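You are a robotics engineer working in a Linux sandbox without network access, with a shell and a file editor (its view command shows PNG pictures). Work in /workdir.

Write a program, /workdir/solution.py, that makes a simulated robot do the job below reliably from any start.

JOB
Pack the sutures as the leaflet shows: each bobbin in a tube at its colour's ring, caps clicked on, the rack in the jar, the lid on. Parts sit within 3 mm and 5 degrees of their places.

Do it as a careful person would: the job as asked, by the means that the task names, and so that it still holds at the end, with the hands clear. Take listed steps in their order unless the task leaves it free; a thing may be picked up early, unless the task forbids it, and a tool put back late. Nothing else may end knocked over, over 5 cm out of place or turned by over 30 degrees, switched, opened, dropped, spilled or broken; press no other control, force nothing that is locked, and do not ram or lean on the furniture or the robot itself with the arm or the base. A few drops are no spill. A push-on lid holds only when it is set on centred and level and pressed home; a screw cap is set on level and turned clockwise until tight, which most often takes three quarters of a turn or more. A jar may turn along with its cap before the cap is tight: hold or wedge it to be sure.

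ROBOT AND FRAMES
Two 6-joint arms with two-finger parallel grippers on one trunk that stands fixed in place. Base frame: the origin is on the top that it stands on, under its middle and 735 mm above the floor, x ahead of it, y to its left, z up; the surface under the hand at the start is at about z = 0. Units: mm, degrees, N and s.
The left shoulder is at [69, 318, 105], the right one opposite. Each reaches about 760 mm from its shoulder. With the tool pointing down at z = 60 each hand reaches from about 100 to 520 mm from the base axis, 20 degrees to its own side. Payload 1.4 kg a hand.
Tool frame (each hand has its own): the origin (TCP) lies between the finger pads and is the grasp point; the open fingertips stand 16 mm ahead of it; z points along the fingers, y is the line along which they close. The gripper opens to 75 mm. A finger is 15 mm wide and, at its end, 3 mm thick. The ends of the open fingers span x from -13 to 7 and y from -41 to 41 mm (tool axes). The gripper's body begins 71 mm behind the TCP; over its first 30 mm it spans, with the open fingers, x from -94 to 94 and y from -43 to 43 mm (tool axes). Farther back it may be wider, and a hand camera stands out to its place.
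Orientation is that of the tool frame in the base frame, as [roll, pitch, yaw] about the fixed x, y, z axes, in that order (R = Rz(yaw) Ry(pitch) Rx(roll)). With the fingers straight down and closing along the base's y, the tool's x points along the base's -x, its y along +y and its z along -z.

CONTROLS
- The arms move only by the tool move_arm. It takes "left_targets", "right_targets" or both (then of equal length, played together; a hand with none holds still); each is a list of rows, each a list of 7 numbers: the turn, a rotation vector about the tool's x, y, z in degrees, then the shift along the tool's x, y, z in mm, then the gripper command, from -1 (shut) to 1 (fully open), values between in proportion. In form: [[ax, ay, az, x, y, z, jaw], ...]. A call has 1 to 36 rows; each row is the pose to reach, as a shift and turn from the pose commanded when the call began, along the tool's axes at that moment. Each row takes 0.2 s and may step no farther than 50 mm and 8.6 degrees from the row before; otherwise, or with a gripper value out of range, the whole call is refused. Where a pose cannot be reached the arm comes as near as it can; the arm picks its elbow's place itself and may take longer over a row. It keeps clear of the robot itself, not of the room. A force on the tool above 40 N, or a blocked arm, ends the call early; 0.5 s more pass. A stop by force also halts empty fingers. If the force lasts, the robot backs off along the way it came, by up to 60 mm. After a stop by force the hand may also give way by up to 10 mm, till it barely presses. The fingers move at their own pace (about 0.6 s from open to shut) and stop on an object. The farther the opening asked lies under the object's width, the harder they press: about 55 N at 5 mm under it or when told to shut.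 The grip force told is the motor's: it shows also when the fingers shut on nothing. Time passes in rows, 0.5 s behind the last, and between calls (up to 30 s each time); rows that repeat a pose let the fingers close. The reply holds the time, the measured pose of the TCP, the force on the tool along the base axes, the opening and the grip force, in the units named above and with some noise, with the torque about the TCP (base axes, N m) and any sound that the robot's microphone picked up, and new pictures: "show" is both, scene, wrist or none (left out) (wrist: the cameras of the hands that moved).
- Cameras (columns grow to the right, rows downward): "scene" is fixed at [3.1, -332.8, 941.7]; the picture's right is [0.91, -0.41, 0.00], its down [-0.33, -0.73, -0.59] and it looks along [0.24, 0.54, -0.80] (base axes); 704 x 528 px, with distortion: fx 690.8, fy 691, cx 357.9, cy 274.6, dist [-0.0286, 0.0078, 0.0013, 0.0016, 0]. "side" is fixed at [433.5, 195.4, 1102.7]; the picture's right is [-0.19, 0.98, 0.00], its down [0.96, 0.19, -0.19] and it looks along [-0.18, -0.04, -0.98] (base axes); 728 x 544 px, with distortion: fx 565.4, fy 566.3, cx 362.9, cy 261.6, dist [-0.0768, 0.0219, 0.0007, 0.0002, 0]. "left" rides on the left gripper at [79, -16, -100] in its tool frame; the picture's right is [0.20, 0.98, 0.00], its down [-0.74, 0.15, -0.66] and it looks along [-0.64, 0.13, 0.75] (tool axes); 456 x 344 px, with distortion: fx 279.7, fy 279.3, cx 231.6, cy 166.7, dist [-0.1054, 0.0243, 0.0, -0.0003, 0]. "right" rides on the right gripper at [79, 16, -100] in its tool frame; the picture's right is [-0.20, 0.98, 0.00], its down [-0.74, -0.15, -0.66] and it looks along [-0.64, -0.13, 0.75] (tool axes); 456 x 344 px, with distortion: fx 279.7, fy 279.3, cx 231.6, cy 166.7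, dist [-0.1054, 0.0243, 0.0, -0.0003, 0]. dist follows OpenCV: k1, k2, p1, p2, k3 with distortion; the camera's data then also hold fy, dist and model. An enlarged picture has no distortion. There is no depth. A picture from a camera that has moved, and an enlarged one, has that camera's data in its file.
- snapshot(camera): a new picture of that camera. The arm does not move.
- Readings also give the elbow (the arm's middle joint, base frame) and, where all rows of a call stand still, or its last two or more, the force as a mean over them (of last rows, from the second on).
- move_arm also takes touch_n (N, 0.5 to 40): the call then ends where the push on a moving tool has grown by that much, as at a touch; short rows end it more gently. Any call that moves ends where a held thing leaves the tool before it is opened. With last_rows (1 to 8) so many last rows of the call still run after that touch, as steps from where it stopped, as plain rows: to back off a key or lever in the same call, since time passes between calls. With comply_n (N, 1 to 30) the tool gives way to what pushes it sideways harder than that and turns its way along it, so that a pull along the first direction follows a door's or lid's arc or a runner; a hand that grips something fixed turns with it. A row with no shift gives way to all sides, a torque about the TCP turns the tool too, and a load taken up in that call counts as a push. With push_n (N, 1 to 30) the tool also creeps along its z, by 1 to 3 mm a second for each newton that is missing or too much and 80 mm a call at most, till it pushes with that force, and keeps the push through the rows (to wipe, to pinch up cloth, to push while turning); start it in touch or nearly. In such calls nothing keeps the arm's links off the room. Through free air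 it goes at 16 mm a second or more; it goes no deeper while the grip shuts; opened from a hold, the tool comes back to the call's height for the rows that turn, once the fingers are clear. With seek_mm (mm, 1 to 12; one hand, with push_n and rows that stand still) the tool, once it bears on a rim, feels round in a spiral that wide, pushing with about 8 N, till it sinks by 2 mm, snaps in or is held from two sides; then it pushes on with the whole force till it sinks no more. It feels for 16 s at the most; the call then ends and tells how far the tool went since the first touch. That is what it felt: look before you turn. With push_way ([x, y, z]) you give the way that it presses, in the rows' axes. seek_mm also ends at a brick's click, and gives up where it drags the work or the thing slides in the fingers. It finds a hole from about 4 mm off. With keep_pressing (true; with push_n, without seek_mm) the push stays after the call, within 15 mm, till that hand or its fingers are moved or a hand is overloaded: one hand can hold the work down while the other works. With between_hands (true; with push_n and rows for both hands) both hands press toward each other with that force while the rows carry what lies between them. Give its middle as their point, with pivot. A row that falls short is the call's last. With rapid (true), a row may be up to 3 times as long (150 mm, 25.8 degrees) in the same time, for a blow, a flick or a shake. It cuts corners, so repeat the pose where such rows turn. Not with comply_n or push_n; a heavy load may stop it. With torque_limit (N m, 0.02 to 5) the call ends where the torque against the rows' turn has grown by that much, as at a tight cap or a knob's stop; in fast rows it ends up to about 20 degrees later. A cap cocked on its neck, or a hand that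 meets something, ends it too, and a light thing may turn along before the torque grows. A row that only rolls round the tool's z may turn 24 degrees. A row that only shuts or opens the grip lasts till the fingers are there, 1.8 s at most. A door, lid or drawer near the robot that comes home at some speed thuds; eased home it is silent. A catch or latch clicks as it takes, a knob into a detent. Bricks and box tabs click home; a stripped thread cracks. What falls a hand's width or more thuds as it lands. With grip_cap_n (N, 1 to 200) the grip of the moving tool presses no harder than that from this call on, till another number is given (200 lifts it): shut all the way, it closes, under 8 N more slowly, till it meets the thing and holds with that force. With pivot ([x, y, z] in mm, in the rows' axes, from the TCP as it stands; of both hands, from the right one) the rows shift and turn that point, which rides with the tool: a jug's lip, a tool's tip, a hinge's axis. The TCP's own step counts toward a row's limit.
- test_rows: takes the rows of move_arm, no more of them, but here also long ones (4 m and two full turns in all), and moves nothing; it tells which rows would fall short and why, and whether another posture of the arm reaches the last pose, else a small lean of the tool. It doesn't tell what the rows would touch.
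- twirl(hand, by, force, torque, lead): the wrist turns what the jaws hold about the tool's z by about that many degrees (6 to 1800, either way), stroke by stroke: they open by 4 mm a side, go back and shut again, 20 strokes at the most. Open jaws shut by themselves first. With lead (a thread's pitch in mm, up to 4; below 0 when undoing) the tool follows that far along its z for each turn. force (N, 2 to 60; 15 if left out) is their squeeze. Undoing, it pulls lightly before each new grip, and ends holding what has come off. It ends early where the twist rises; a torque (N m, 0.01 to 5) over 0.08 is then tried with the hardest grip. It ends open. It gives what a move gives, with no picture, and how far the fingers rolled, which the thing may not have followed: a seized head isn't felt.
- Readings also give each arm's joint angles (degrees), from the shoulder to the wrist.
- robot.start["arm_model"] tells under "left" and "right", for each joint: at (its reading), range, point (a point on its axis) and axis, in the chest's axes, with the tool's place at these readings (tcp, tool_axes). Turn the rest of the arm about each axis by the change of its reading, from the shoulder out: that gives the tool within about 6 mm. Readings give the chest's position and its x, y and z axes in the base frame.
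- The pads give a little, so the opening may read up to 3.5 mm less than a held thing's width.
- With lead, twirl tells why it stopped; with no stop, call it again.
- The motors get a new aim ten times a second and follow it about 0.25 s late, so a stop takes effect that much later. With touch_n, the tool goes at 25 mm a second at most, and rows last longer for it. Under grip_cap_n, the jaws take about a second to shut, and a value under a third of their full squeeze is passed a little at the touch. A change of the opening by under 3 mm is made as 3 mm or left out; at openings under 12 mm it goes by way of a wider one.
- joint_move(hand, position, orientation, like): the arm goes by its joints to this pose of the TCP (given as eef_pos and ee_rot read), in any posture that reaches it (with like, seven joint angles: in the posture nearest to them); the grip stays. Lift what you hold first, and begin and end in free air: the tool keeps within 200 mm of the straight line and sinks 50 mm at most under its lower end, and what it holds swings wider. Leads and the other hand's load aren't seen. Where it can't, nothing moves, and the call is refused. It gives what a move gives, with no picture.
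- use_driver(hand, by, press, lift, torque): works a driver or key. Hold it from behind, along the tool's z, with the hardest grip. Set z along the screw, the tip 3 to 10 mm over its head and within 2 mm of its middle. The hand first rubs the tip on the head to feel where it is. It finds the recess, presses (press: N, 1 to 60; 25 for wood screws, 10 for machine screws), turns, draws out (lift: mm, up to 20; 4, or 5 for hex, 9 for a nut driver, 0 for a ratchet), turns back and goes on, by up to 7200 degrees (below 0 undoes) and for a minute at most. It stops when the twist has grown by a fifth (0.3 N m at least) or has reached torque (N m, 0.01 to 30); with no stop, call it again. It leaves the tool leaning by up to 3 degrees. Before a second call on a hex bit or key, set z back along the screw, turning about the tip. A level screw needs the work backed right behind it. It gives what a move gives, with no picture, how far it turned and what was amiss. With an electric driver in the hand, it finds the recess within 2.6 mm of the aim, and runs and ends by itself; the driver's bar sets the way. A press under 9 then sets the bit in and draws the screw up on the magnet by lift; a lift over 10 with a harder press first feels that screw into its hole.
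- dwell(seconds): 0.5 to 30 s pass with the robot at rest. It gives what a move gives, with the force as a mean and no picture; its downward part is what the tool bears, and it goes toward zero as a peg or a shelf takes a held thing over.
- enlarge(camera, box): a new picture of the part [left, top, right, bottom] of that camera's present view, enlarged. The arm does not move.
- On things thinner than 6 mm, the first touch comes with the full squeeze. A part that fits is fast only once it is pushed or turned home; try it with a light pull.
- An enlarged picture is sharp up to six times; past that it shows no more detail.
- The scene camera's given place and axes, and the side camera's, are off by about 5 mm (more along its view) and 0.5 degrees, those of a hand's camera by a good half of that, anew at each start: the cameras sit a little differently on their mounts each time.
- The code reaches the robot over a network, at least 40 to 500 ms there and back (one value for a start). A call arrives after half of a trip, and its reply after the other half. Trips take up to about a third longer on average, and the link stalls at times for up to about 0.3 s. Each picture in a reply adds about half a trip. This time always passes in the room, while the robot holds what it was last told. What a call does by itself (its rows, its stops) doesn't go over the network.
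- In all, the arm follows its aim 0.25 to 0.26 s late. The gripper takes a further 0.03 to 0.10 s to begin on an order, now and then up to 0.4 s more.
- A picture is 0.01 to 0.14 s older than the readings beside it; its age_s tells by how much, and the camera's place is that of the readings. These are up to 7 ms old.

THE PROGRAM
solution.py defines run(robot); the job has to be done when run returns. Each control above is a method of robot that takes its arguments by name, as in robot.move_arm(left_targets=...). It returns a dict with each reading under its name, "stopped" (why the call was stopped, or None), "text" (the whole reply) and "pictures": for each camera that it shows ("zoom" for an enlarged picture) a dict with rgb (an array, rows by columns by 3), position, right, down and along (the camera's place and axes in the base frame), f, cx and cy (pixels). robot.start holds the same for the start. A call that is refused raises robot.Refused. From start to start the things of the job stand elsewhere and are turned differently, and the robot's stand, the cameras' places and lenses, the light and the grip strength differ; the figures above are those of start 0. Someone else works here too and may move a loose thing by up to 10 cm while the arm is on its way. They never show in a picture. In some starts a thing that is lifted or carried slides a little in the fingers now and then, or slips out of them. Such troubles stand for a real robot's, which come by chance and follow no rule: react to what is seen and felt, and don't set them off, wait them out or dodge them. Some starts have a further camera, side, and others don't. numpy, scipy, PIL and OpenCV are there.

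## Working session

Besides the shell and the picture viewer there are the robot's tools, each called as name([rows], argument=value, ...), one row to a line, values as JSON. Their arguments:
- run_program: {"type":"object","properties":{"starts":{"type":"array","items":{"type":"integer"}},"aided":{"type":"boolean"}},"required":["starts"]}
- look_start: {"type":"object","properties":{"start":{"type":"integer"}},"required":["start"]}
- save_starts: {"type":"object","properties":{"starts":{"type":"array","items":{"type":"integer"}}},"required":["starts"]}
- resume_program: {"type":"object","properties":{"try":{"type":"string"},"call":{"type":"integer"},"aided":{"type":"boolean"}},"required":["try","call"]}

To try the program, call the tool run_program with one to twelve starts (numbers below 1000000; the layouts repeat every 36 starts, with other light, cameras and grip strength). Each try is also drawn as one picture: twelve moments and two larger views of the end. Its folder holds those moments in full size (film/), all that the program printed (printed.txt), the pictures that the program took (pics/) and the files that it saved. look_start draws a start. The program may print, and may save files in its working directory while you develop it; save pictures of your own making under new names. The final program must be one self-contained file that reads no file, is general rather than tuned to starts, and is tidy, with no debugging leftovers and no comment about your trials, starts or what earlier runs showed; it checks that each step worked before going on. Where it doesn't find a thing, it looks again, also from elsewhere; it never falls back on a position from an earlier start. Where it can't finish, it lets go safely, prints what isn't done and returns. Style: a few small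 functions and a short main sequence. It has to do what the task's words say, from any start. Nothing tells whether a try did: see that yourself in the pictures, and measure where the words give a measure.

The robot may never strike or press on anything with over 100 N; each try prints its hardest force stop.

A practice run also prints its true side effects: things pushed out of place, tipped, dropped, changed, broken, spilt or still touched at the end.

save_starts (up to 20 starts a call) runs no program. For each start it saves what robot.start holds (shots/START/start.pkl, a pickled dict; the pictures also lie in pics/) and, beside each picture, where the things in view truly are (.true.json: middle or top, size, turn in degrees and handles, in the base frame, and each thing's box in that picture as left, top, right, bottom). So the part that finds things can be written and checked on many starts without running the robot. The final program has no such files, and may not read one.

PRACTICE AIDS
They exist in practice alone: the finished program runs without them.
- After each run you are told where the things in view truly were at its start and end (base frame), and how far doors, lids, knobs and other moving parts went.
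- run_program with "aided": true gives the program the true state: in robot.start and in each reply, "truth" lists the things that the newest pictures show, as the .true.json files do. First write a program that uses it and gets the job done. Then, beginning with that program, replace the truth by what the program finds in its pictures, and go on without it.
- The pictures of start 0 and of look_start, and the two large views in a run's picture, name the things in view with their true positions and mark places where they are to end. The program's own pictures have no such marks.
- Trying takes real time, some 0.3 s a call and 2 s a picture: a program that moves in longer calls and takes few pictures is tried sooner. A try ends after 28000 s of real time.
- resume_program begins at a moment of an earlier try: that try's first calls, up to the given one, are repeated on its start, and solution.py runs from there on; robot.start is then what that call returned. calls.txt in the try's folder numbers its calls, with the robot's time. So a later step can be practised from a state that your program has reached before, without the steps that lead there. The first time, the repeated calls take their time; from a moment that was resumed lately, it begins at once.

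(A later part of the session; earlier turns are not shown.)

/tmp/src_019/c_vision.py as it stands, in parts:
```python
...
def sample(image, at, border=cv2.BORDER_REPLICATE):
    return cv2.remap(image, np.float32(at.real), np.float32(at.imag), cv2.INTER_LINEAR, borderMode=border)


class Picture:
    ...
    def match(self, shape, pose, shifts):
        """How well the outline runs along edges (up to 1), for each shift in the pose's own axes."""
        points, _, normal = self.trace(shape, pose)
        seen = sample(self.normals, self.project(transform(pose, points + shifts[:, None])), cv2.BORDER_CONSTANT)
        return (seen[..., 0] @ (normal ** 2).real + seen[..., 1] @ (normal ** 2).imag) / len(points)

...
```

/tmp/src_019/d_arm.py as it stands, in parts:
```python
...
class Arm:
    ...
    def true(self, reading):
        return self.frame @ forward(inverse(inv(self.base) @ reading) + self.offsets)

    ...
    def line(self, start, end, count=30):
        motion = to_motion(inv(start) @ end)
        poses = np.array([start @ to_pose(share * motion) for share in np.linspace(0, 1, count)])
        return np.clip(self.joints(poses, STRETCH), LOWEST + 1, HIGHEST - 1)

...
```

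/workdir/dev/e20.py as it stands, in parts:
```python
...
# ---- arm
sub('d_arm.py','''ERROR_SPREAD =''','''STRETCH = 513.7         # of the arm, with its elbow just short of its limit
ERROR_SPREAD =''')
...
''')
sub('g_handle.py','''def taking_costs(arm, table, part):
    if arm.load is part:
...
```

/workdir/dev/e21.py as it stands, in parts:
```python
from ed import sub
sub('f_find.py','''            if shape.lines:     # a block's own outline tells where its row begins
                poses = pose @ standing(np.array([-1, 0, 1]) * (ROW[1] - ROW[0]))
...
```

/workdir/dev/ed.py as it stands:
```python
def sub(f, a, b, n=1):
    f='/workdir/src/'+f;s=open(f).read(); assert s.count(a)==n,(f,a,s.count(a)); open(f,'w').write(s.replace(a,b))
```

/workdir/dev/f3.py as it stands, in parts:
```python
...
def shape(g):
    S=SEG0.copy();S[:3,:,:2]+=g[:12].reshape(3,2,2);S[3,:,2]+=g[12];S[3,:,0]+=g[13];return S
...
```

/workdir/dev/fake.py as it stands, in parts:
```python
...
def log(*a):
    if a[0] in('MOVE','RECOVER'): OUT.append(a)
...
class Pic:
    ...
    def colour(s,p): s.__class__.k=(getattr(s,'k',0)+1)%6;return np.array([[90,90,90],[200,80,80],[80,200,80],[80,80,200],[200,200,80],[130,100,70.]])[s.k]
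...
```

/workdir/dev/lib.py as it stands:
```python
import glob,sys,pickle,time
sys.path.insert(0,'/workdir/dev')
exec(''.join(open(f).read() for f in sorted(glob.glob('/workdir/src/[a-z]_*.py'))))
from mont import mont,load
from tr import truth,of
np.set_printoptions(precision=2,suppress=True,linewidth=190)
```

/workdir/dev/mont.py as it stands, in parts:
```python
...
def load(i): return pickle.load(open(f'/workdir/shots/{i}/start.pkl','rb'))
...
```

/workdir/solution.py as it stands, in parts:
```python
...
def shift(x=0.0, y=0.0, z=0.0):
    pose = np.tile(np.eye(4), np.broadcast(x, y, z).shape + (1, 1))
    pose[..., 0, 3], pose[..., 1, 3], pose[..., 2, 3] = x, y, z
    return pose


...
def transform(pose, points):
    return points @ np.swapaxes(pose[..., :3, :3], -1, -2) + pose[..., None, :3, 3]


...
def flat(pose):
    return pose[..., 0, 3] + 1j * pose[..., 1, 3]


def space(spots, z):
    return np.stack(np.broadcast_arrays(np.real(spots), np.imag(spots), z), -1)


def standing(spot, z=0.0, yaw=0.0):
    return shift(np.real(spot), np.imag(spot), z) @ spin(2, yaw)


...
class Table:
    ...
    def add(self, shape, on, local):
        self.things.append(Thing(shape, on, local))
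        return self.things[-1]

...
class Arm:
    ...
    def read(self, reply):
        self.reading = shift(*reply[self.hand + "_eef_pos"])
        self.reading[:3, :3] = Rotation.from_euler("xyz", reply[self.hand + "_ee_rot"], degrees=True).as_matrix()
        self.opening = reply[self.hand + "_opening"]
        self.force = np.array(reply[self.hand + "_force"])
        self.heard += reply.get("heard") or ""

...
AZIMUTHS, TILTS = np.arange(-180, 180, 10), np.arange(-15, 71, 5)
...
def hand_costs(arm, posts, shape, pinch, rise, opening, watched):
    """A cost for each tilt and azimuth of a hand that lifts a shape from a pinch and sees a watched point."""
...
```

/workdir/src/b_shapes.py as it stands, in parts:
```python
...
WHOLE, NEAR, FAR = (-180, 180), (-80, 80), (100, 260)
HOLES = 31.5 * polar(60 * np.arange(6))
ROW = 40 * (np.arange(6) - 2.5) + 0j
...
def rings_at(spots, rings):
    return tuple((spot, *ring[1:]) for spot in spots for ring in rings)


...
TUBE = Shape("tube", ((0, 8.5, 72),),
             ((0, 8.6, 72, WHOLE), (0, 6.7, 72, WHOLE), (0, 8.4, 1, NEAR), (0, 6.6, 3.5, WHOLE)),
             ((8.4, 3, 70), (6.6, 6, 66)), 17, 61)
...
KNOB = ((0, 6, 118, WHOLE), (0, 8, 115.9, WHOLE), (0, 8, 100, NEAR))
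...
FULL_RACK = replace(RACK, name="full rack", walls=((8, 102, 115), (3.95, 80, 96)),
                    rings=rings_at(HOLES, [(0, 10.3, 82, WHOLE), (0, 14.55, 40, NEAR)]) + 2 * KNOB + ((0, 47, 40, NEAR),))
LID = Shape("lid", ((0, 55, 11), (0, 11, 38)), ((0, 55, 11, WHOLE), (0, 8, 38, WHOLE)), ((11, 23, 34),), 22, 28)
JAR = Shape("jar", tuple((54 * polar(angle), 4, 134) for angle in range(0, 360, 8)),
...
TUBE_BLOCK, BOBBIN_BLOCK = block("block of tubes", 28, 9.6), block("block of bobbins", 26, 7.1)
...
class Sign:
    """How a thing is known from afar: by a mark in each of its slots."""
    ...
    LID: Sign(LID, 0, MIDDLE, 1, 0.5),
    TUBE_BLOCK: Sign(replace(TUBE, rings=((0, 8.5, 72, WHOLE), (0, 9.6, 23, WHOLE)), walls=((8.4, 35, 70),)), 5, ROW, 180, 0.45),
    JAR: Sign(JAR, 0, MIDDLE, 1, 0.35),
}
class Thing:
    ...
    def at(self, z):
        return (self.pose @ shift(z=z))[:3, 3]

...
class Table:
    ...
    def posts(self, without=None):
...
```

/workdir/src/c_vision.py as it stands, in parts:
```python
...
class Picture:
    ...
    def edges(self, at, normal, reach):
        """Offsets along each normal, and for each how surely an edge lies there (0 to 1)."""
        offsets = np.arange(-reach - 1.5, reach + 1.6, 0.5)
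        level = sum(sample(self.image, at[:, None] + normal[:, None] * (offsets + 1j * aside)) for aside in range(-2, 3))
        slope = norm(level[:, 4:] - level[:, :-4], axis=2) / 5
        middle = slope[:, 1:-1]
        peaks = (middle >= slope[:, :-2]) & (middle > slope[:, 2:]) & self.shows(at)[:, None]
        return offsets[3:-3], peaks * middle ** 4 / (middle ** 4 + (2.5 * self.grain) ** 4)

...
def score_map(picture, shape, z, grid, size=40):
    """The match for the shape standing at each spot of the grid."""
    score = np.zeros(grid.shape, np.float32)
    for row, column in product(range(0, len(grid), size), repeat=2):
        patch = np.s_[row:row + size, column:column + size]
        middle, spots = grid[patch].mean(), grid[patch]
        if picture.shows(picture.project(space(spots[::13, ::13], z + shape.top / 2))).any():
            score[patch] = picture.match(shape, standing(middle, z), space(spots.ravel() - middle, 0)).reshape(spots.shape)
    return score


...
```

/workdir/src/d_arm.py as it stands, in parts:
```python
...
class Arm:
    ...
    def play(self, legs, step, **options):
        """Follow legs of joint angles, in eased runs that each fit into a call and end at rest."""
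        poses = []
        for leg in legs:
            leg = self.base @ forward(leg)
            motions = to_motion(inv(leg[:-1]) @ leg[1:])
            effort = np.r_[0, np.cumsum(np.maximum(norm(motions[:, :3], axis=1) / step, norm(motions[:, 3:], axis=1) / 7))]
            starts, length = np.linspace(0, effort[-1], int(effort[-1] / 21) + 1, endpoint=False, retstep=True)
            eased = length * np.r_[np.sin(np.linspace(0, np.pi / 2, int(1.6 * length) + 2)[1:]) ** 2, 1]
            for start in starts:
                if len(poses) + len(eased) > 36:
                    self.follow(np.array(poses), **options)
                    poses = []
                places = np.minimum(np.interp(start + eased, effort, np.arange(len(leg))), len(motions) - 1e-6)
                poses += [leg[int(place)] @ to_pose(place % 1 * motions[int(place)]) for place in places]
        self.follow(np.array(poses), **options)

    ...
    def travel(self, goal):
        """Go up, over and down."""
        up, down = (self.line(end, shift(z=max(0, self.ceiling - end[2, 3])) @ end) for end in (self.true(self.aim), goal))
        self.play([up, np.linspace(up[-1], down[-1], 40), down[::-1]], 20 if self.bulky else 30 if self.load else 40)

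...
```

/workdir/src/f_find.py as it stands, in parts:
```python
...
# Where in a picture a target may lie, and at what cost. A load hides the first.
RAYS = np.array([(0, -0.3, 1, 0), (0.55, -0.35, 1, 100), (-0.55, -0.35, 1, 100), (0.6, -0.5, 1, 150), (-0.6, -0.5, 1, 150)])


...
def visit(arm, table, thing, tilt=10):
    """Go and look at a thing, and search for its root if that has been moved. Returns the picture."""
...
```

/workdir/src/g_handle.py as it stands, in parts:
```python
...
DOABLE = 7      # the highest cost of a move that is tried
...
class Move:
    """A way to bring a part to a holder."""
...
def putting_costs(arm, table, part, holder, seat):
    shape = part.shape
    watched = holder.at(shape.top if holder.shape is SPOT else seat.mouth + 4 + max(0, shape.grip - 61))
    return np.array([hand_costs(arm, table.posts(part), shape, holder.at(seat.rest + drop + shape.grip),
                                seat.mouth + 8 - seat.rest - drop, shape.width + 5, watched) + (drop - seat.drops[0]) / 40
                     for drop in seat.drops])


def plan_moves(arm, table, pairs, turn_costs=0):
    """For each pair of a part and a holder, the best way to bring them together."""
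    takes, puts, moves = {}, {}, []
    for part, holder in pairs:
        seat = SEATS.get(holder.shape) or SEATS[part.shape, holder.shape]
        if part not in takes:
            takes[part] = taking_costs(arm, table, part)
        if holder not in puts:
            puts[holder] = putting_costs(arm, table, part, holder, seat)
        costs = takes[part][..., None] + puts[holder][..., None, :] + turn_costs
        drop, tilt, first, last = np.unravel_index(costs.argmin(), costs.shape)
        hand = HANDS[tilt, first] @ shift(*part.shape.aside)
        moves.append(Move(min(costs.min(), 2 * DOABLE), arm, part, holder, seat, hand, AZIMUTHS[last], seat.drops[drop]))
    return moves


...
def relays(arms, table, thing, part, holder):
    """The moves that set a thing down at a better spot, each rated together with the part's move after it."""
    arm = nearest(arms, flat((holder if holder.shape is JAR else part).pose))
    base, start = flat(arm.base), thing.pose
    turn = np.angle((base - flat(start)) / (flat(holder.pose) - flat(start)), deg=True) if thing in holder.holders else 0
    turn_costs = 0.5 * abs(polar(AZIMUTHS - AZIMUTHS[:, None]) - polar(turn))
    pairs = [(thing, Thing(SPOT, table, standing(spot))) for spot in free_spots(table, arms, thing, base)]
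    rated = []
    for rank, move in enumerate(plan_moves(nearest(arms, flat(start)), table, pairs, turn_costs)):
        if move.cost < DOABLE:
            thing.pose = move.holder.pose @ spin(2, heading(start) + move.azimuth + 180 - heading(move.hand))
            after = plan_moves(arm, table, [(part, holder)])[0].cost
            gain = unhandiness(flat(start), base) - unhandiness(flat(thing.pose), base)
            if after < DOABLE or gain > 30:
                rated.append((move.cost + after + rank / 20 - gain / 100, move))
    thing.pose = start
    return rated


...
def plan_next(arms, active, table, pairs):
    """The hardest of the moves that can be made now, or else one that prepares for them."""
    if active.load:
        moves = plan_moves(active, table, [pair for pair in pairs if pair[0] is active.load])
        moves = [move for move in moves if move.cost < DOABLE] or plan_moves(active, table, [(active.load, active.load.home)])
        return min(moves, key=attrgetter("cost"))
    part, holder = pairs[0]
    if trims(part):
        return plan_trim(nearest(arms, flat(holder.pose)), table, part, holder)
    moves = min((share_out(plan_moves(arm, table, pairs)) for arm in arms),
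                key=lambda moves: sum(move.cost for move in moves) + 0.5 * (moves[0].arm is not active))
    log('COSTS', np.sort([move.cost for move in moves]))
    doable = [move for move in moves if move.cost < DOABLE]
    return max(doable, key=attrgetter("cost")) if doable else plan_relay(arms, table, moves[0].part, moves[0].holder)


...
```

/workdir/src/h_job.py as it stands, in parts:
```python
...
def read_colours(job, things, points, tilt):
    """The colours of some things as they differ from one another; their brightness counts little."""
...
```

```bash
cd /workdir; cat src/h_job.py; cat dev/debug.py
```

```text
# ---------------------------------------------------------------- the job

class Job:
    """The two arms, of which one works at a time, and what they know of the table."""

    def __init__(self, robot):
        self.robot, self.table = robot, Table()
        self.both = [Arm(robot, hand) for hand in ("left", "right")]
        self.arms = []          # those that are calibrated
        self.arm = None         # the one that is out over the table

    def use(self, arm):
        if self.arm not in (None, arm):
            self.arm.park()
        self.arm = arm
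        return arm

    def visit(self, thing):
        """Look at a thing with the arm that holds something, or else with the nearest."""
        arm = self.arm if self.arm.load else nearest(self.arms, flat(thing.pose))
        return visit(self.use(arm), self.table, thing)

    def carry_out(self, move):
        log('MOVE', move.arm.hand, move.part.shape.name, 'to', move.holder.shape.name, 'cost', round(move.cost, 2), 'tilt', round(np.degrees(np.arccos(-move.hand[2, 2]))), 'az', round(heading(move.hand) + 180), move.azimuth, 'drop', move.drop)
        arm = self.use(move.arm)
        if not arm.load:
            if move.holder.shape is JAR and move.seat is not TRIM:
                preview(move)
            take(arm, move.part, move.hand, 0 if move.seat is TRIM else HOVER + 5)
        Putting(move, self.table).run()

    def put_back(self):
        arm = self.arm
        self.carry_out(*plan_moves(arm, self.table, [(arm.load, arm.load.home)]))

    def recover(self, trouble):
        """Look anew at what is missing or, after any other trouble, at all that is near the hand."""
        log('RECOVER', trouble)
        if self.arm.load:
            self.arm.set_jaw(0)
            with suppress(Missing):
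                feel_load(self.arm)
        if isinstance(trouble, Missing):
            suspects = [trouble.thing.root]
        else:
            suspects = [thing for thing in self.table.things if thing.root is thing and thing.on is not self.arm
                        and thing.shape in LEAST_SHARES and thing.distance(flat(self.arm.pose)) < thing.shape.span + 70]
        for thing in suspects:
            spot = flat(thing.pose)
            try:
                self.visit(thing)
            except Trouble:
                if not self.arm.load:
                    raise
                self.put_back()
                self.visit(thing)
            if isinstance(trouble, Missing) and thing.distance(spot) < 6:
                trouble.thing.credit += 0.05
        if isinstance(trouble, Stuck) and self.arm.load:
            with suppress(Trouble):
                self.put_back()

    def join(self, pairs):
        """Bring parts to holders, as these pairs allow, till each holder has one."""
        troubles = 0
        while pairs:
            move = plan_next(self.arms, self.arm, self.table, pairs)
            try:
                self.carry_out(move)
                if move.holder.shape is SPOT:
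                    troubles += 1
                else:
                    pairs = [(part, holder) for part, holder in pairs if part is not move.part and holder is not move.holder]
            except Trouble as trouble:
                troubles += 1
                if troubles > 7:
                    raise
                self.recover(trouble)
            if troubles > 8:
                raise Trouble("the %s is out of reach" % move.part.shape.name)

    def withdraw(self):
        """Put back what is held, or else set it down where the hand is, and park."""
        arm = self.arm or self.both[0]
        with suppress(Trouble):
            if arm.load:
                self.put_back()
        with suppress(Trouble):
            if arm.load:
                arm.glide(shift(z=-arm.load.pose[2, 3]) @ arm.pose, 4, touch_n=5)
        with suppress(Trouble):
            if arm.load:
                arm.set_jaw(arm.load.shape.width + 10)
                arm.load = None
            arm.park()


CONTENTS = {BOBBIN_BLOCK: BOBBIN, TRAY: CAP, LID: None, TUBE_BLOCK: TUBE, JAR: None}
CLEAR_LEAD = 1.2    # of the best pairing of colours over the next


def enlist(job, arm, rack):
    """Bring out an arm, and calibrate it unless that is done."""
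    job.use(arm)
    if arm not in job.arms:
        job.arms.append(meet_rack(job.robot, [arm], job.table, rack, [flat(rack.pose)]))


def look_around(arm, table, middle):
    """Add to the table what is still unknown and this arm can find. Returns the shapes that it cannot."""
    pictures = sweep(arm, table, middle, 430)
    for shape, part in CONTENTS.items():
        if not table.all(shape):
            with suppress(Trouble):
                thing = table.add(shape, table, find(arm, table, shape, pictures, square(middle, 540, 1.5)))
                for spot in SIGNS[shape].slots if part else ():
                    table.add(part, thing, standing(spot, SIGNS[shape].z))
    return [shape for shape in CONTENTS if not table.all(shape)]


def survey(job):
    table = job.table
    for arm in job.both:
        fit_fingers(arm)
        arm.park()
    rack = table.add(RACK, table, np.eye(4))
    job.arms = [meet_rack(job.robot, job.both, table, rack)]
    for arm in job.arms + job.both[::-job.arms[0].side]:
        enlist(job, arm, rack)
        unseen = look_around(arm, table, flat(rack.pose))
        if not unseen:
            break
    else:
        raise Trouble("the %s is not to be seen" % unseen[0].name)
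    enlist(job, nearest(job.both, flat(table.all(JAR)[0].pose)), rack)
    for spot in HOLES:
        table.add(RING, rack, standing(spot))


def read_colours(job, things, points, tilt):
    """The colours of some things as they differ from one another; their brightness counts little."""
    colours = np.array([visit(job.arm, job.table, thing, tilt).colour(transform(thing.pose, points)) for thing in things])
    log('COLOURS', colours.round().tolist())
    colours -= 0.85 * colours.mean(1, keepdims=True)
    colours -= colours.mean(0)
    return colours / colours.std()


def match_colours(job):
    """Pair bobbins and rings, from further views till one pairing is clearly the best."""
    bobbins, rings = job.table.all(BOBBIN), job.table.all(RING)
    around = polar(np.arange(0, 360, 10))
    side, band = space(2.5 * around, np.linspace(28, 48, len(around))), space(12.5 * around, RING.top)
    pairings, totals = np.array(list(permutations(range(len(rings))))), 0
    job.use(nearest(job.arms, flat(rings[0].root.pose)))
    for tilt in (10, -10, 30):
        misfits = norm(read_colours(job, bobbins, side, tilt)[:, None] - read_colours(job, rings, band, tilt), axis=2) ** 2
        totals = totals + misfits[np.arange(len(bobbins)), pairings].sum(1)
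        best, second = np.argsort(totals)[:2]
        log('PAIRING', (pairings[best] - pairings[best][0]) % 6, 'total', totals[best], 'margin', totals[second] - totals[best])
        if totals[second] - totals[best] > CLEAR_LEAD:
            break
    else:
        raise Trouble("the colours cannot be told apart")
    for colour, (bobbin, ring) in enumerate(zip(bobbins, pairings[best])):
        bobbin.colour = rings[ring].colour = colour


def place_tubes(job):
    job.join(list(product(job.table.all(TUBE), job.table.all(RING))))


def place_bobbins(job):
    pairs = product(job.table.all(BOBBIN), job.table.all(TUBE))
    job.join([(bobbin, tube) for bobbin, tube in pairs if bobbin.colour == tube.on.colour])


def place_caps(job):
    job.join(list(product(job.table.all(CAP), job.table.all(TUBE))))


def place_rack(job):
    (rack,), (jar,) = job.table.all(RACK), job.table.all(JAR)
    rack.shape = FULL_RACK
    job.visit(rack)
    job.visit(jar)
    job.join([(rack, jar)])


def place_lid(job):
    (lid,), (jar,) = job.table.all(LID), job.table.all(JAR)
    job.join([(lid, jar)])


STEPS = (("finding the things", survey), ("matching the colours", match_colours),
         ("the tubes in the rack", place_tubes), ("the bobbins in the tubes", place_bobbins),
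         ("the caps on the tubes", place_caps), ("the rack in the jar", place_rack), ("the lid on the jar", place_lid))


def run(robot):
    job = Job(robot)
    for number, (_, step) in enumerate(STEPS):
        try:
            step(job)
        except (Trouble, robot.Refused) as trouble:
            print("Stopped: %s. Not done: %s." % (trouble, ", ".join(name for name, _ in STEPS[number:])))
            break
    job.withdraw()


# ================================================================ debugging wrapper (dev only)
import pickle, time, traceback, os
np.set_printoptions(precision=2, suppress=True, linewidth=200)
LOG = open('log.txt', 'w', buffering=1)
STATE = dict(n=0, clock=0, truth={}, fits=[], shots={})
def log(*a): print(f"[{STATE['n']:3d} {STATE['clock']:6.1f}]", *a, file=LOG)
class Spy:
    def __init__(self, robot): self._r = robot
    def __getattr__(self, name):
        f = getattr(self._r, name)
        if name not in ('move_arm', 'enlarge', 'test_rows', 'dwell', 'snapshot', 'joint_move'): return f
        def call(**kw):
            r = f(**kw); STATE['n'] += 1; STATE['clock'] = r.get('clock', STATE['clock'])
            if r.get('truth'): STATE['truth'] = r['truth']
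            for t in r.get('truth') or []:
                if t['name'] in ('tube rack', 'soaking jar', 'steel lid'):
                    old = STATE.setdefault('last', {}).get(t['name'])
                    if old and norm(np.subtract(old['centre'], t['centre'])) > 3: log('TRUTH MOVED', t['name'], old['centre'], '->', t['centre'], 'yaw', old.get('yaw'), t.get('yaw'), 'tilt', t.get('tilt'))
                    if not old or norm(np.subtract(old['centre'], t['centre'])) > 3: STATE['last'][t['name']] = t
            if name == 'enlarge':
                r['pictures']['zoom']['id'] = STATE['n']; STATE['shots'][STATE['n']] = dict(r['pictures']['zoom'], truth=r.get('truth'), rgb=cv2.imencode('.png', r['pictures']['zoom']['rgb'])[1])
            if name == 'move_arm':
                h = 'left' if 'left_targets' in kw else 'right'; rows = kw[h + '_targets']
                extra = {k: v for k, v in r.items() if not k.startswith(('left', 'right', 'chest')) and k not in ('pictures', 'text', 'clock', 'truth', 'stops so far') and not k.startswith('stopped in') and v}
                log(f"   {h[0]} {len(rows):2d}rows last{np.array(rows[-1])[3:]} pos{np.array(r[h+'_eef_pos'])} F{np.array(r[h+'_force'])} open {r[h+'_opening']} gf {r[h+'_gripper_force']}",
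                    {k: v for k, v in kw.items() if 'targets' not in k} or '', extra or '')
            return r
        return call
def wrap(owner, name, after):
    f = getattr(owner, name) if owner else globals()[name]
    def g(*a, **k):
        try: r = f(*a, **k)
        except Trouble as e:
            log(name, 'TROUBLE', e); raise
        after(r, *a, **k); return r
    setattr(owner, name, g) if owner else globals().__setitem__(name, g)
def after_fit(r, pic, shape, start, spread, pivot=np.eye(4), widths=None):
    name = getattr(shape, 'name', 'fingers')
    STATE['fits'].append(dict(id=pic.shot.get('id'), camera=pic.camera, name=name, hidden=getattr(shape, 'hidden', 0), start=start, spread=spread, pivot=pivot, pose=r[0], share=r[1]))
    tr = ''
    T = [t for t in (STATE['shots'].get(pic.shot.get('id'), {}).get('truth') or []) if t['name'].endswith(name.split()[-1]) and 'block' not in name]
    if T and pic.camera[2, 3] != 0:
        c = (r[0] @ shift(z=shape.top / 2))[:3, 3]; t = min(T, key=lambda t: norm(c - t['centre']))
        if name != 'cap' or norm(c - t['centre']) < 20: tr = f"TRUTH-fit{np.round(t['centre'] - c, 1)} tilt {t.get('tilt')}"
    log(f" fit {name} pic{pic.shot.get('id')} share {r[1]:.2f} at{r[0][:3,3].round(1)} lean{np.degrees(r[0][:2,2]).round(1)} moved{to_motion(inv(start@pivot)@r[0]@pivot).round(1)}", tr)
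wrap(Picture, 'fit', after_fit)
wrap(Picture, '__init__', lambda r, pic, shot, camera: STATE.setdefault('cams', {}).__setitem__(shot.get('id'), camera))
wrap(None, 'solve_errors', lambda r, arm, views: log(' errors', len(views), 'rack', r[0][:2, 3], 'worst', round(r[1], 1), 'offsets', arm.offsets))
_sightings = sightings
def sightings(pictures, shape, grid, taken=()):
    found = list(_sightings(pictures, shape, grid, taken))
    if not (shape is RACK and grid.size < 20000): log(' sightings', shape.name, 'pics', [p.shot.get('id') for p in pictures][:3], len(pictures), ' '.join(f'{m:.2f}@{flat(p):.0f}' for m, p in found))
    return iter(found)
_run = run
def run(robot):
    t0 = time.time()
    try: _run(Spy(robot))
    except Exception: log(traceback.format_exc()); print(traceback.format_exc().splitlines()[-1][-200:])
    log('done; real', round(time.time() - t0), 'cpu', round(time.process_time()))
    pickle.dump(STATE, open('state.pkl', 'wb'))
```

```bash
cd /workdir; cat > final.sh <<'EOF'
#!/bin/bash
# builds the final program: the sources without their log lines
cd /workdir; cat src/[a-z]_*.py | grep -v '^\s*log(' > solution.py; python -c "import ast;ast.parse(open('/workdir/solution.py').read())"; wc -l solution.py
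EOF
chmod +x final.sh; ./final.sh; grep -n "log(" solution.py; awk 'length>120{print FILENAME": "FNR": "length}' solution.py
python - <<'EOF'
import ast,re,collections
src=open('/workdir/solution.py').read()
t=ast.parse(src)
names=collections.Counter(re.findall(r'[A-Za-z_]\w*',src))
defs=set()
for n in ast.walk(t):
    if isinstance(n,(ast.FunctionDef,ast.ClassDef)): defs.add(n.name)
    if isinstance(n,(ast.Import,ast.ImportFrom)): defs|={a.asname or a.name for a in n.names}
    if isinstance(n,ast.Name) and isinstance(n.ctx,ast.Store): defs.add(n.id)
    if isinstance(n,ast.Attribute) and isinstance(n.ctx,ast.Store): defs.add(n.attr)
    if isinstance(n,ast.arg): defs.add(n.arg)
print([d for d in defs if names[d]<2])
for n in ast.walk(t):
    if isinstance(n,ast.FunctionDef):
        used={m.id for m in ast.walk(n) if isinstance(m,ast.Name) and isinstance(m.ctx,ast.Load)}
        st={m.id for m in ast.walk(n) if isinstance(m,ast.Name) and isinstance(m.ctx,ast.Store)}|{a.arg for a in n.args.args}
        u=st-used-{'_','self'}
        if u: print(n.name,u)
EOF
cat dev/fake.py | head -80; grep -n "eadline\|until" -r runs/021* --include=*.txt | head
```

```text
1473 solution.py
solution.py: 231: 122
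solution.py: 267: 129
solution.py: 397: 121
solution.py: 449: 123
solution.py: 595: 123
solution.py: 634: 123
solution.py: 693: 124
solution.py: 953: 122
solution.py: 969: 121
solution.py: 1007: 121
solution.py: 1042: 126
solution.py: 1340: 125
solution.py: 1409: 122
solution.py: 1423: 123
[]
# logic test without pictures: a perfect robot, fits that agree with the model
from p1 import *
import lib,os,json
G=lib.__dict__
OUT=[]
def log(*a):
    if a[0] in('MOVE','RECOVER'): OUT.append(a)
G['log']=log
class Fake:
    class Refused(Exception): pass
    def __init__(s,S): s.start=S;s.calls=0
    def move_arm(s,**kw):
        h='left' if 'left_targets' in kw else 'right';rows=np.array(kw[h+'_targets']);arm=s.job.both[h=='right'];s.calls+=1
        P=np.array([np.eye(4)]+[to_pose(np.r_[r[3:6],r[:3]]) for r in rows]);d=to_motion(inv(P[:-1])@P[1:])
        assert len(rows)<=36 and norm(d[:,:3],axis=1).max()<50 and norm(d[:,3:],axis=1).max()<8.6,(norm(d[:,:3],axis=1).max(),norm(d[:,3:],axis=1).max())
        poses=np.array([arm.true(arm.aim@p) for p in P[1:]]);posts=s.job.table.posts(arm.load or s.part)
        room=hand_room(poses,(arm.load.shape.width if arm.load else arm.jaw),posts).min()
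        if room<0 : s.bad.append(('hand',s.part and s.part.shape.name,round(room,1)))
        if arm.load and len(rows)>9 and 'touch_n' not in kw:
            foot=(poses@arm.load.local)[:,:3,3];r=clearance(foot[:,None],0,posts+[0,arm.load.shape.span,0]).min()
            if r<3 and foot[:,2].max()>140: s.bad.append(('load',arm.load.shape.name,round(r,1)))
        end=arm.aim@P[-1];w=(rows[-1,6]+1)*37.5
        if w==0: w=s.part.shape.width-1
        return {h+'_eef_pos':end[:3,3],h+'_ee_rot':Rotation.from_matrix(end[:3,:3]).as_euler('xyz',degrees=True),h+'_opening':w,h+'_force':[0,0,0],'stopped':None,'heard':'snap'}
class Pic:
    def fit(s,shape,start,*a): return start,.9
    locate=fit
    def colour(s,p): s.__class__.k=(getattr(s,'k',0)+1)%6;return np.array([[90,90,90],[200,80,80],[80,200,80],[80,80,200],[200,200,80],[130,100,70.]])[s.k]
Arm.look=lambda s,*a:Pic()
_take=take
def take2(arm,part,*a): arm.robot.part=part;_take(arm,part,*a)
G['take']=take2
_measure=Putting.measure
def measure2(s):
    if s.part.shape is FULL_RACK and s.seat is not TRIM: s.part.pose=shift(2,1)@s.part.pose
    _measure(s)
Putting.measure=measure2
def make(i):
    tab,rack,arm,arms=world(i);rob=Fake(load(i));job=Job(rob);rob.job=job;job.table=tab;rob.bad=[];rob.part=None
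    tr=tab.all(TRAY)[0];tab.things.remove(tab.all(CAP)[0]);jar=tab.all(JAR)[0]
    d=np.angle(flat(jar.pose)-flat(rack.pose),deg=True);tr.pose=standing(flat(tr.pose)+50*polar(d-20),0,d)
    t=json.load(open('trays.json')).get(str(i%36))
    if t: tr.pose=standing(complex(*t[:2]),0,t[2])
    for s in GRID: tab.add(CAP,tr,standing(s,4))
    for s in HOLES: tab.add(RING,rack,standing(s))
    job.arm=nearest(job.both,flat(rack.pose));job.arms=list(dict.fromkeys([job.arm,nearest(job.both,flat(jar.pose))]))
    for a in job.both: a.park()
    rob.bad=[]
    return job
if __name__=='__main__':
  rng=np.random.default_rng(int(os.environ.get('SEED',0)))
  for i in map(int,sys.argv[1:]):
    t0=time.time();job=make(i);OUT.clear();note=''
    if os.environ.get('MOVE'):
        for _ in range(99):
            th=job.table.all([RACK,RACK,JAR,LID][rng.integers(4)])[0];sp=flat(th.pose)+100*polar(rng.uniform(0,360))
            if clearance(space(sp,0)[None,None],th.shape.span+5,job.table.posts(th)[1:])>0: break
        th.pose=standing(sp,0,heading(th.pose));note=f'{th.shape.name}->{sp:.0f}'
    try:
        for name,step in STEPS[1:]: step(job)
    except Trouble as e: note+=f' FAIL {name}: {e}'
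    job.withdraw()
    print(i,note,job.robot.calls,round(time.time()-t0),'s',[' '.join(map(str,o[1:9])) for o in OUT if o[0]=='RECOVER' or o[4]=='spot' or o[6]>3.6 or o[4]=='jar'],job.robot.bad[:5],flush=True)
```

```bash
cd /workdir; rm -rf /tmp/src_021; cp -r src /tmp/src_021; cd dev; cat ed.py; python - <<'EOF'
from ed import sub
sub('b_shapes.py','''                    rings=rings_at(HOLES, [(0, 10.3, 82, WHOLE), (0, 14.55, 40, NEAR)]) + 2 * KNOB + ((0, 47, 40, NEAR),))''',
'''                    rings=rings_at(HOLES, [(0, 10.3, 82, WHOLE), (0, 14.55, 40, NEAR)])
                    + 2 * KNOB + ((0, 47, 40, NEAR),))''')
sub('b_shapes.py','''    TUBE_BLOCK: Sign(replace(TUBE, rings=((0, 8.5, 72, WHOLE), (0, 9.6, 23, WHOLE)), walls=((8.4, 35, 70),)), 5, ROW, 180, 0.45),''',
'''    TUBE_BLOCK: Sign(replace(TUBE, rings=((0, 8.5, 72, WHOLE), (0, 9.6, 23, WHOLE)), walls=((8.4, 35, 70),)),
                     5, ROW, 180, 0.45),''')
sub('c_vision.py','''        level = sum(sample(self.image, at[:, None] + normal[:, None] * (offsets + 1j * aside)) for aside in range(-2, 3))''',
'''        level = sum(sample(self.image, at[:, None] + normal[:, None] * (offsets + 1j * side)) for side in range(-2, 3))''')
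sub('c_vision.py','''            score[patch] = picture.match(shape, standing(middle, z), space(spots.ravel() - middle, 0)).reshape(spots.shape)''',
'''            matches = picture.match(shape, standing(middle, z), space(spots.ravel() - middle, 0))
            score[patch] = matches.reshape(spots.shape)''')
sub('d_arm.py','''            effort = np.r_[0, np.cumsum(np.maximum(norm(motions[:, :3], axis=1) / step, norm(motions[:, 3:], axis=1) / 7))]''',
'''            rows = np.maximum(norm(motions[:, :3], axis=1) / step, norm(motions[:, 3:], axis=1) / 7)
            effort = np.r_[0, np.cumsum(rows)]''')
sub('d_arm.py','''        up, down = (self.line(end, shift(z=max(0, self.ceiling - end[2, 3])) @ end) for end in (self.true(self.aim), goal))''',
'''        ends = self.true(self.aim), goal
        up, down = (self.line(end, shift(z=max(0, self.ceiling - end[2, 3])) @ end) for end in ends)''')
sub('f_find.py','''RAYS = np.array([(0, -0.3, 1, 0), (0.55, -0.35, 1, 100), (-0.55, -0.35, 1, 100), (0.6, -0.5, 1, 150), (-0.6, -0.5, 1, 150)])''',
'''RAYS = np.array([(0, -0.3, 1, 0), (0.55, -0.35, 1, 100), (-0.55, -0.35, 1, 100),
                 (0.6, -0.5, 1, 150), (-0.6, -0.5, 1, 150)])''')
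sub('g_handle.py','''    return np.array([hand_costs(arm, table.posts(part), shape, holder.at(seat.rest + drop + shape.grip),
                                seat.mouth + 8 - seat.rest - drop, shape.width + 5, watched) + (drop - seat.drops[0]) / 40
                     for drop in seat.drops])''',
'''    return np.array([hand_costs(arm, table.posts(part), shape, holder.at(seat.rest + drop + shape.grip),
                                seat.mouth + 8 - seat.rest - drop, shape.width + 5, watched)
                     + (drop - seat.drops[0]) / 40 for drop in seat.drops])''')
sub('g_handle.py','''        moves.append(Move(min(costs.min(), 2 * DOABLE), arm, part, holder, seat, hand, AZIMUTHS[last], seat.drops[drop]))''',
'''        cost = min(costs.min(), 2 * DOABLE)
        moves.append(Move(cost, arm, part, holder, seat, hand, AZIMUTHS[last], seat.drops[drop]))''')
sub('g_handle.py','''    turn = np.angle((base - flat(start)) / (flat(holder.pose) - flat(start)), deg=True) if thing in holder.holders else 0
''','''    turn = 0
    if thing in holder.holders:         # the holder is to face the arm
        turn = np.angle((base - flat(start)) / (flat(holder.pose) - flat(start)), deg=True)
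''')
sub('g_handle.py','''        moves = [move for move in moves if move.cost < DOABLE] or plan_moves(active, table, [(active.load, active.load.home)])
        return min(moves, key=attrgetter("cost"))''',
'''        moves = [move for move in moves if move.cost < DOABLE]
        return min(moves or plan_moves(active, table, [(active.load, active.load.home)]), key=attrgetter("cost"))''')
sub('h_job.py','''                    pairs = [(part, holder) for part, holder in pairs if part is not move.part and holder is not move.holder]''',
'''                    pairs = [pair for pair in pairs if move.part not in pair and move.holder not in pair]''')
sub('h_job.py','''    colours = np.array([visit(job.arm, job.table, thing, tilt).colour(transform(thing.pose, points)) for thing in things])''',
'''    colours = np.array([visit(job.arm, job.table, one, tilt).colour(transform(one.pose, points)) for one in things])''')
sub('h_job.py','''        misfits = norm(read_colours(job, bobbins, side, tilt)[:, None] - read_colours(job, rings, band, tilt), axis=2) ** 2
        totals = totals + misfits[np.arange(len(bobbins)), pairings].sum(1)''',
'''        differences = read_colours(job, bobbins, side, tilt)[:, None] - read_colours(job, rings, band, tilt)
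        totals = totals + (differences ** 2).sum(2)[np.arange(len(bobbins)), pairings].sum(1)''')
EOF
cd ..; ./final.sh;  awk 'length>120{print FILENAME": "FNR": "length}' solution.py; cat dev/lib.py; cd dev; timeout 500 python fake.py 0 24
```

```text
def sub(f, a, b, n=1):
    f='/workdir/src/'+f;s=open(f).read(); assert s.count(a)==n,(f,a,s.count(a)); open(f,'w').write(s.replace(a,b))
1482 solution.py
import glob,sys,pickle,time
sys.path.insert(0,'/workdir/dev')
exec(''.join(open(f).read() for f in sorted(glob.glob('/workdir/src/[a-z]_*.py'))))
from mont import mont,load
from tr import truth,of
np.set_printoptions(precision=2,suppress=True,linewidth=190)
0  274 16 s ['right full rack to jar cost 0.38 tilt 35', 'the full rack does not sit right', 'right full rack to jar cost 1.72 tilt 5', 'right lid to jar cost 0.03 tilt 25'] [('load', 'full rack', np.float64(3.0)), ('load', 'lid', np.float64(-5.0))]
24  274 14 s ['right full rack to jar cost 1.8 tilt 45', 'the full rack does not sit right', 'right full rack to jar cost 5.18 tilt 35', 'right lid to jar cost 0.19 tilt 35'] [('load', 'full rack', np.float64(3.0)), ('load', 'lid', np.float64(-5.0))]
```

```bash
cd /workdir; ls runs | tail -14; ls runs/021_start41; ls runs/021_start41/pics | wc -l; ls runs/021_start41/pics | tail -5; ls runs/021_start41/film; cat runs/021_start41/printed.txt | head -30; du -sh runs; df -h /workdir | tail -1
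```

```text
020_start71
020_start96
020_start99
021_start122
021_start132
021_start135
021_start138
021_start38
021_start39
021_start41
021_start42
021_start43
021_start63
021_start96
calls.txt
film
film.png
log.txt
pics
printed.txt
solution.py
state.pkl
652
756_zoom.png
759_zoom.json
759_zoom.png
765_zoom.json
765_zoom.png
00_0s.png
01_50s.png
02_102s.png
03_145s.png
04_212s.png
05_396s.png
06_558s.png
07_778s.png
08_1066s.png
09_1251s.png
10_1463s.png
11_1634s.png
13G	runs
/dev/vda        252G   15G   67G  18% /
```

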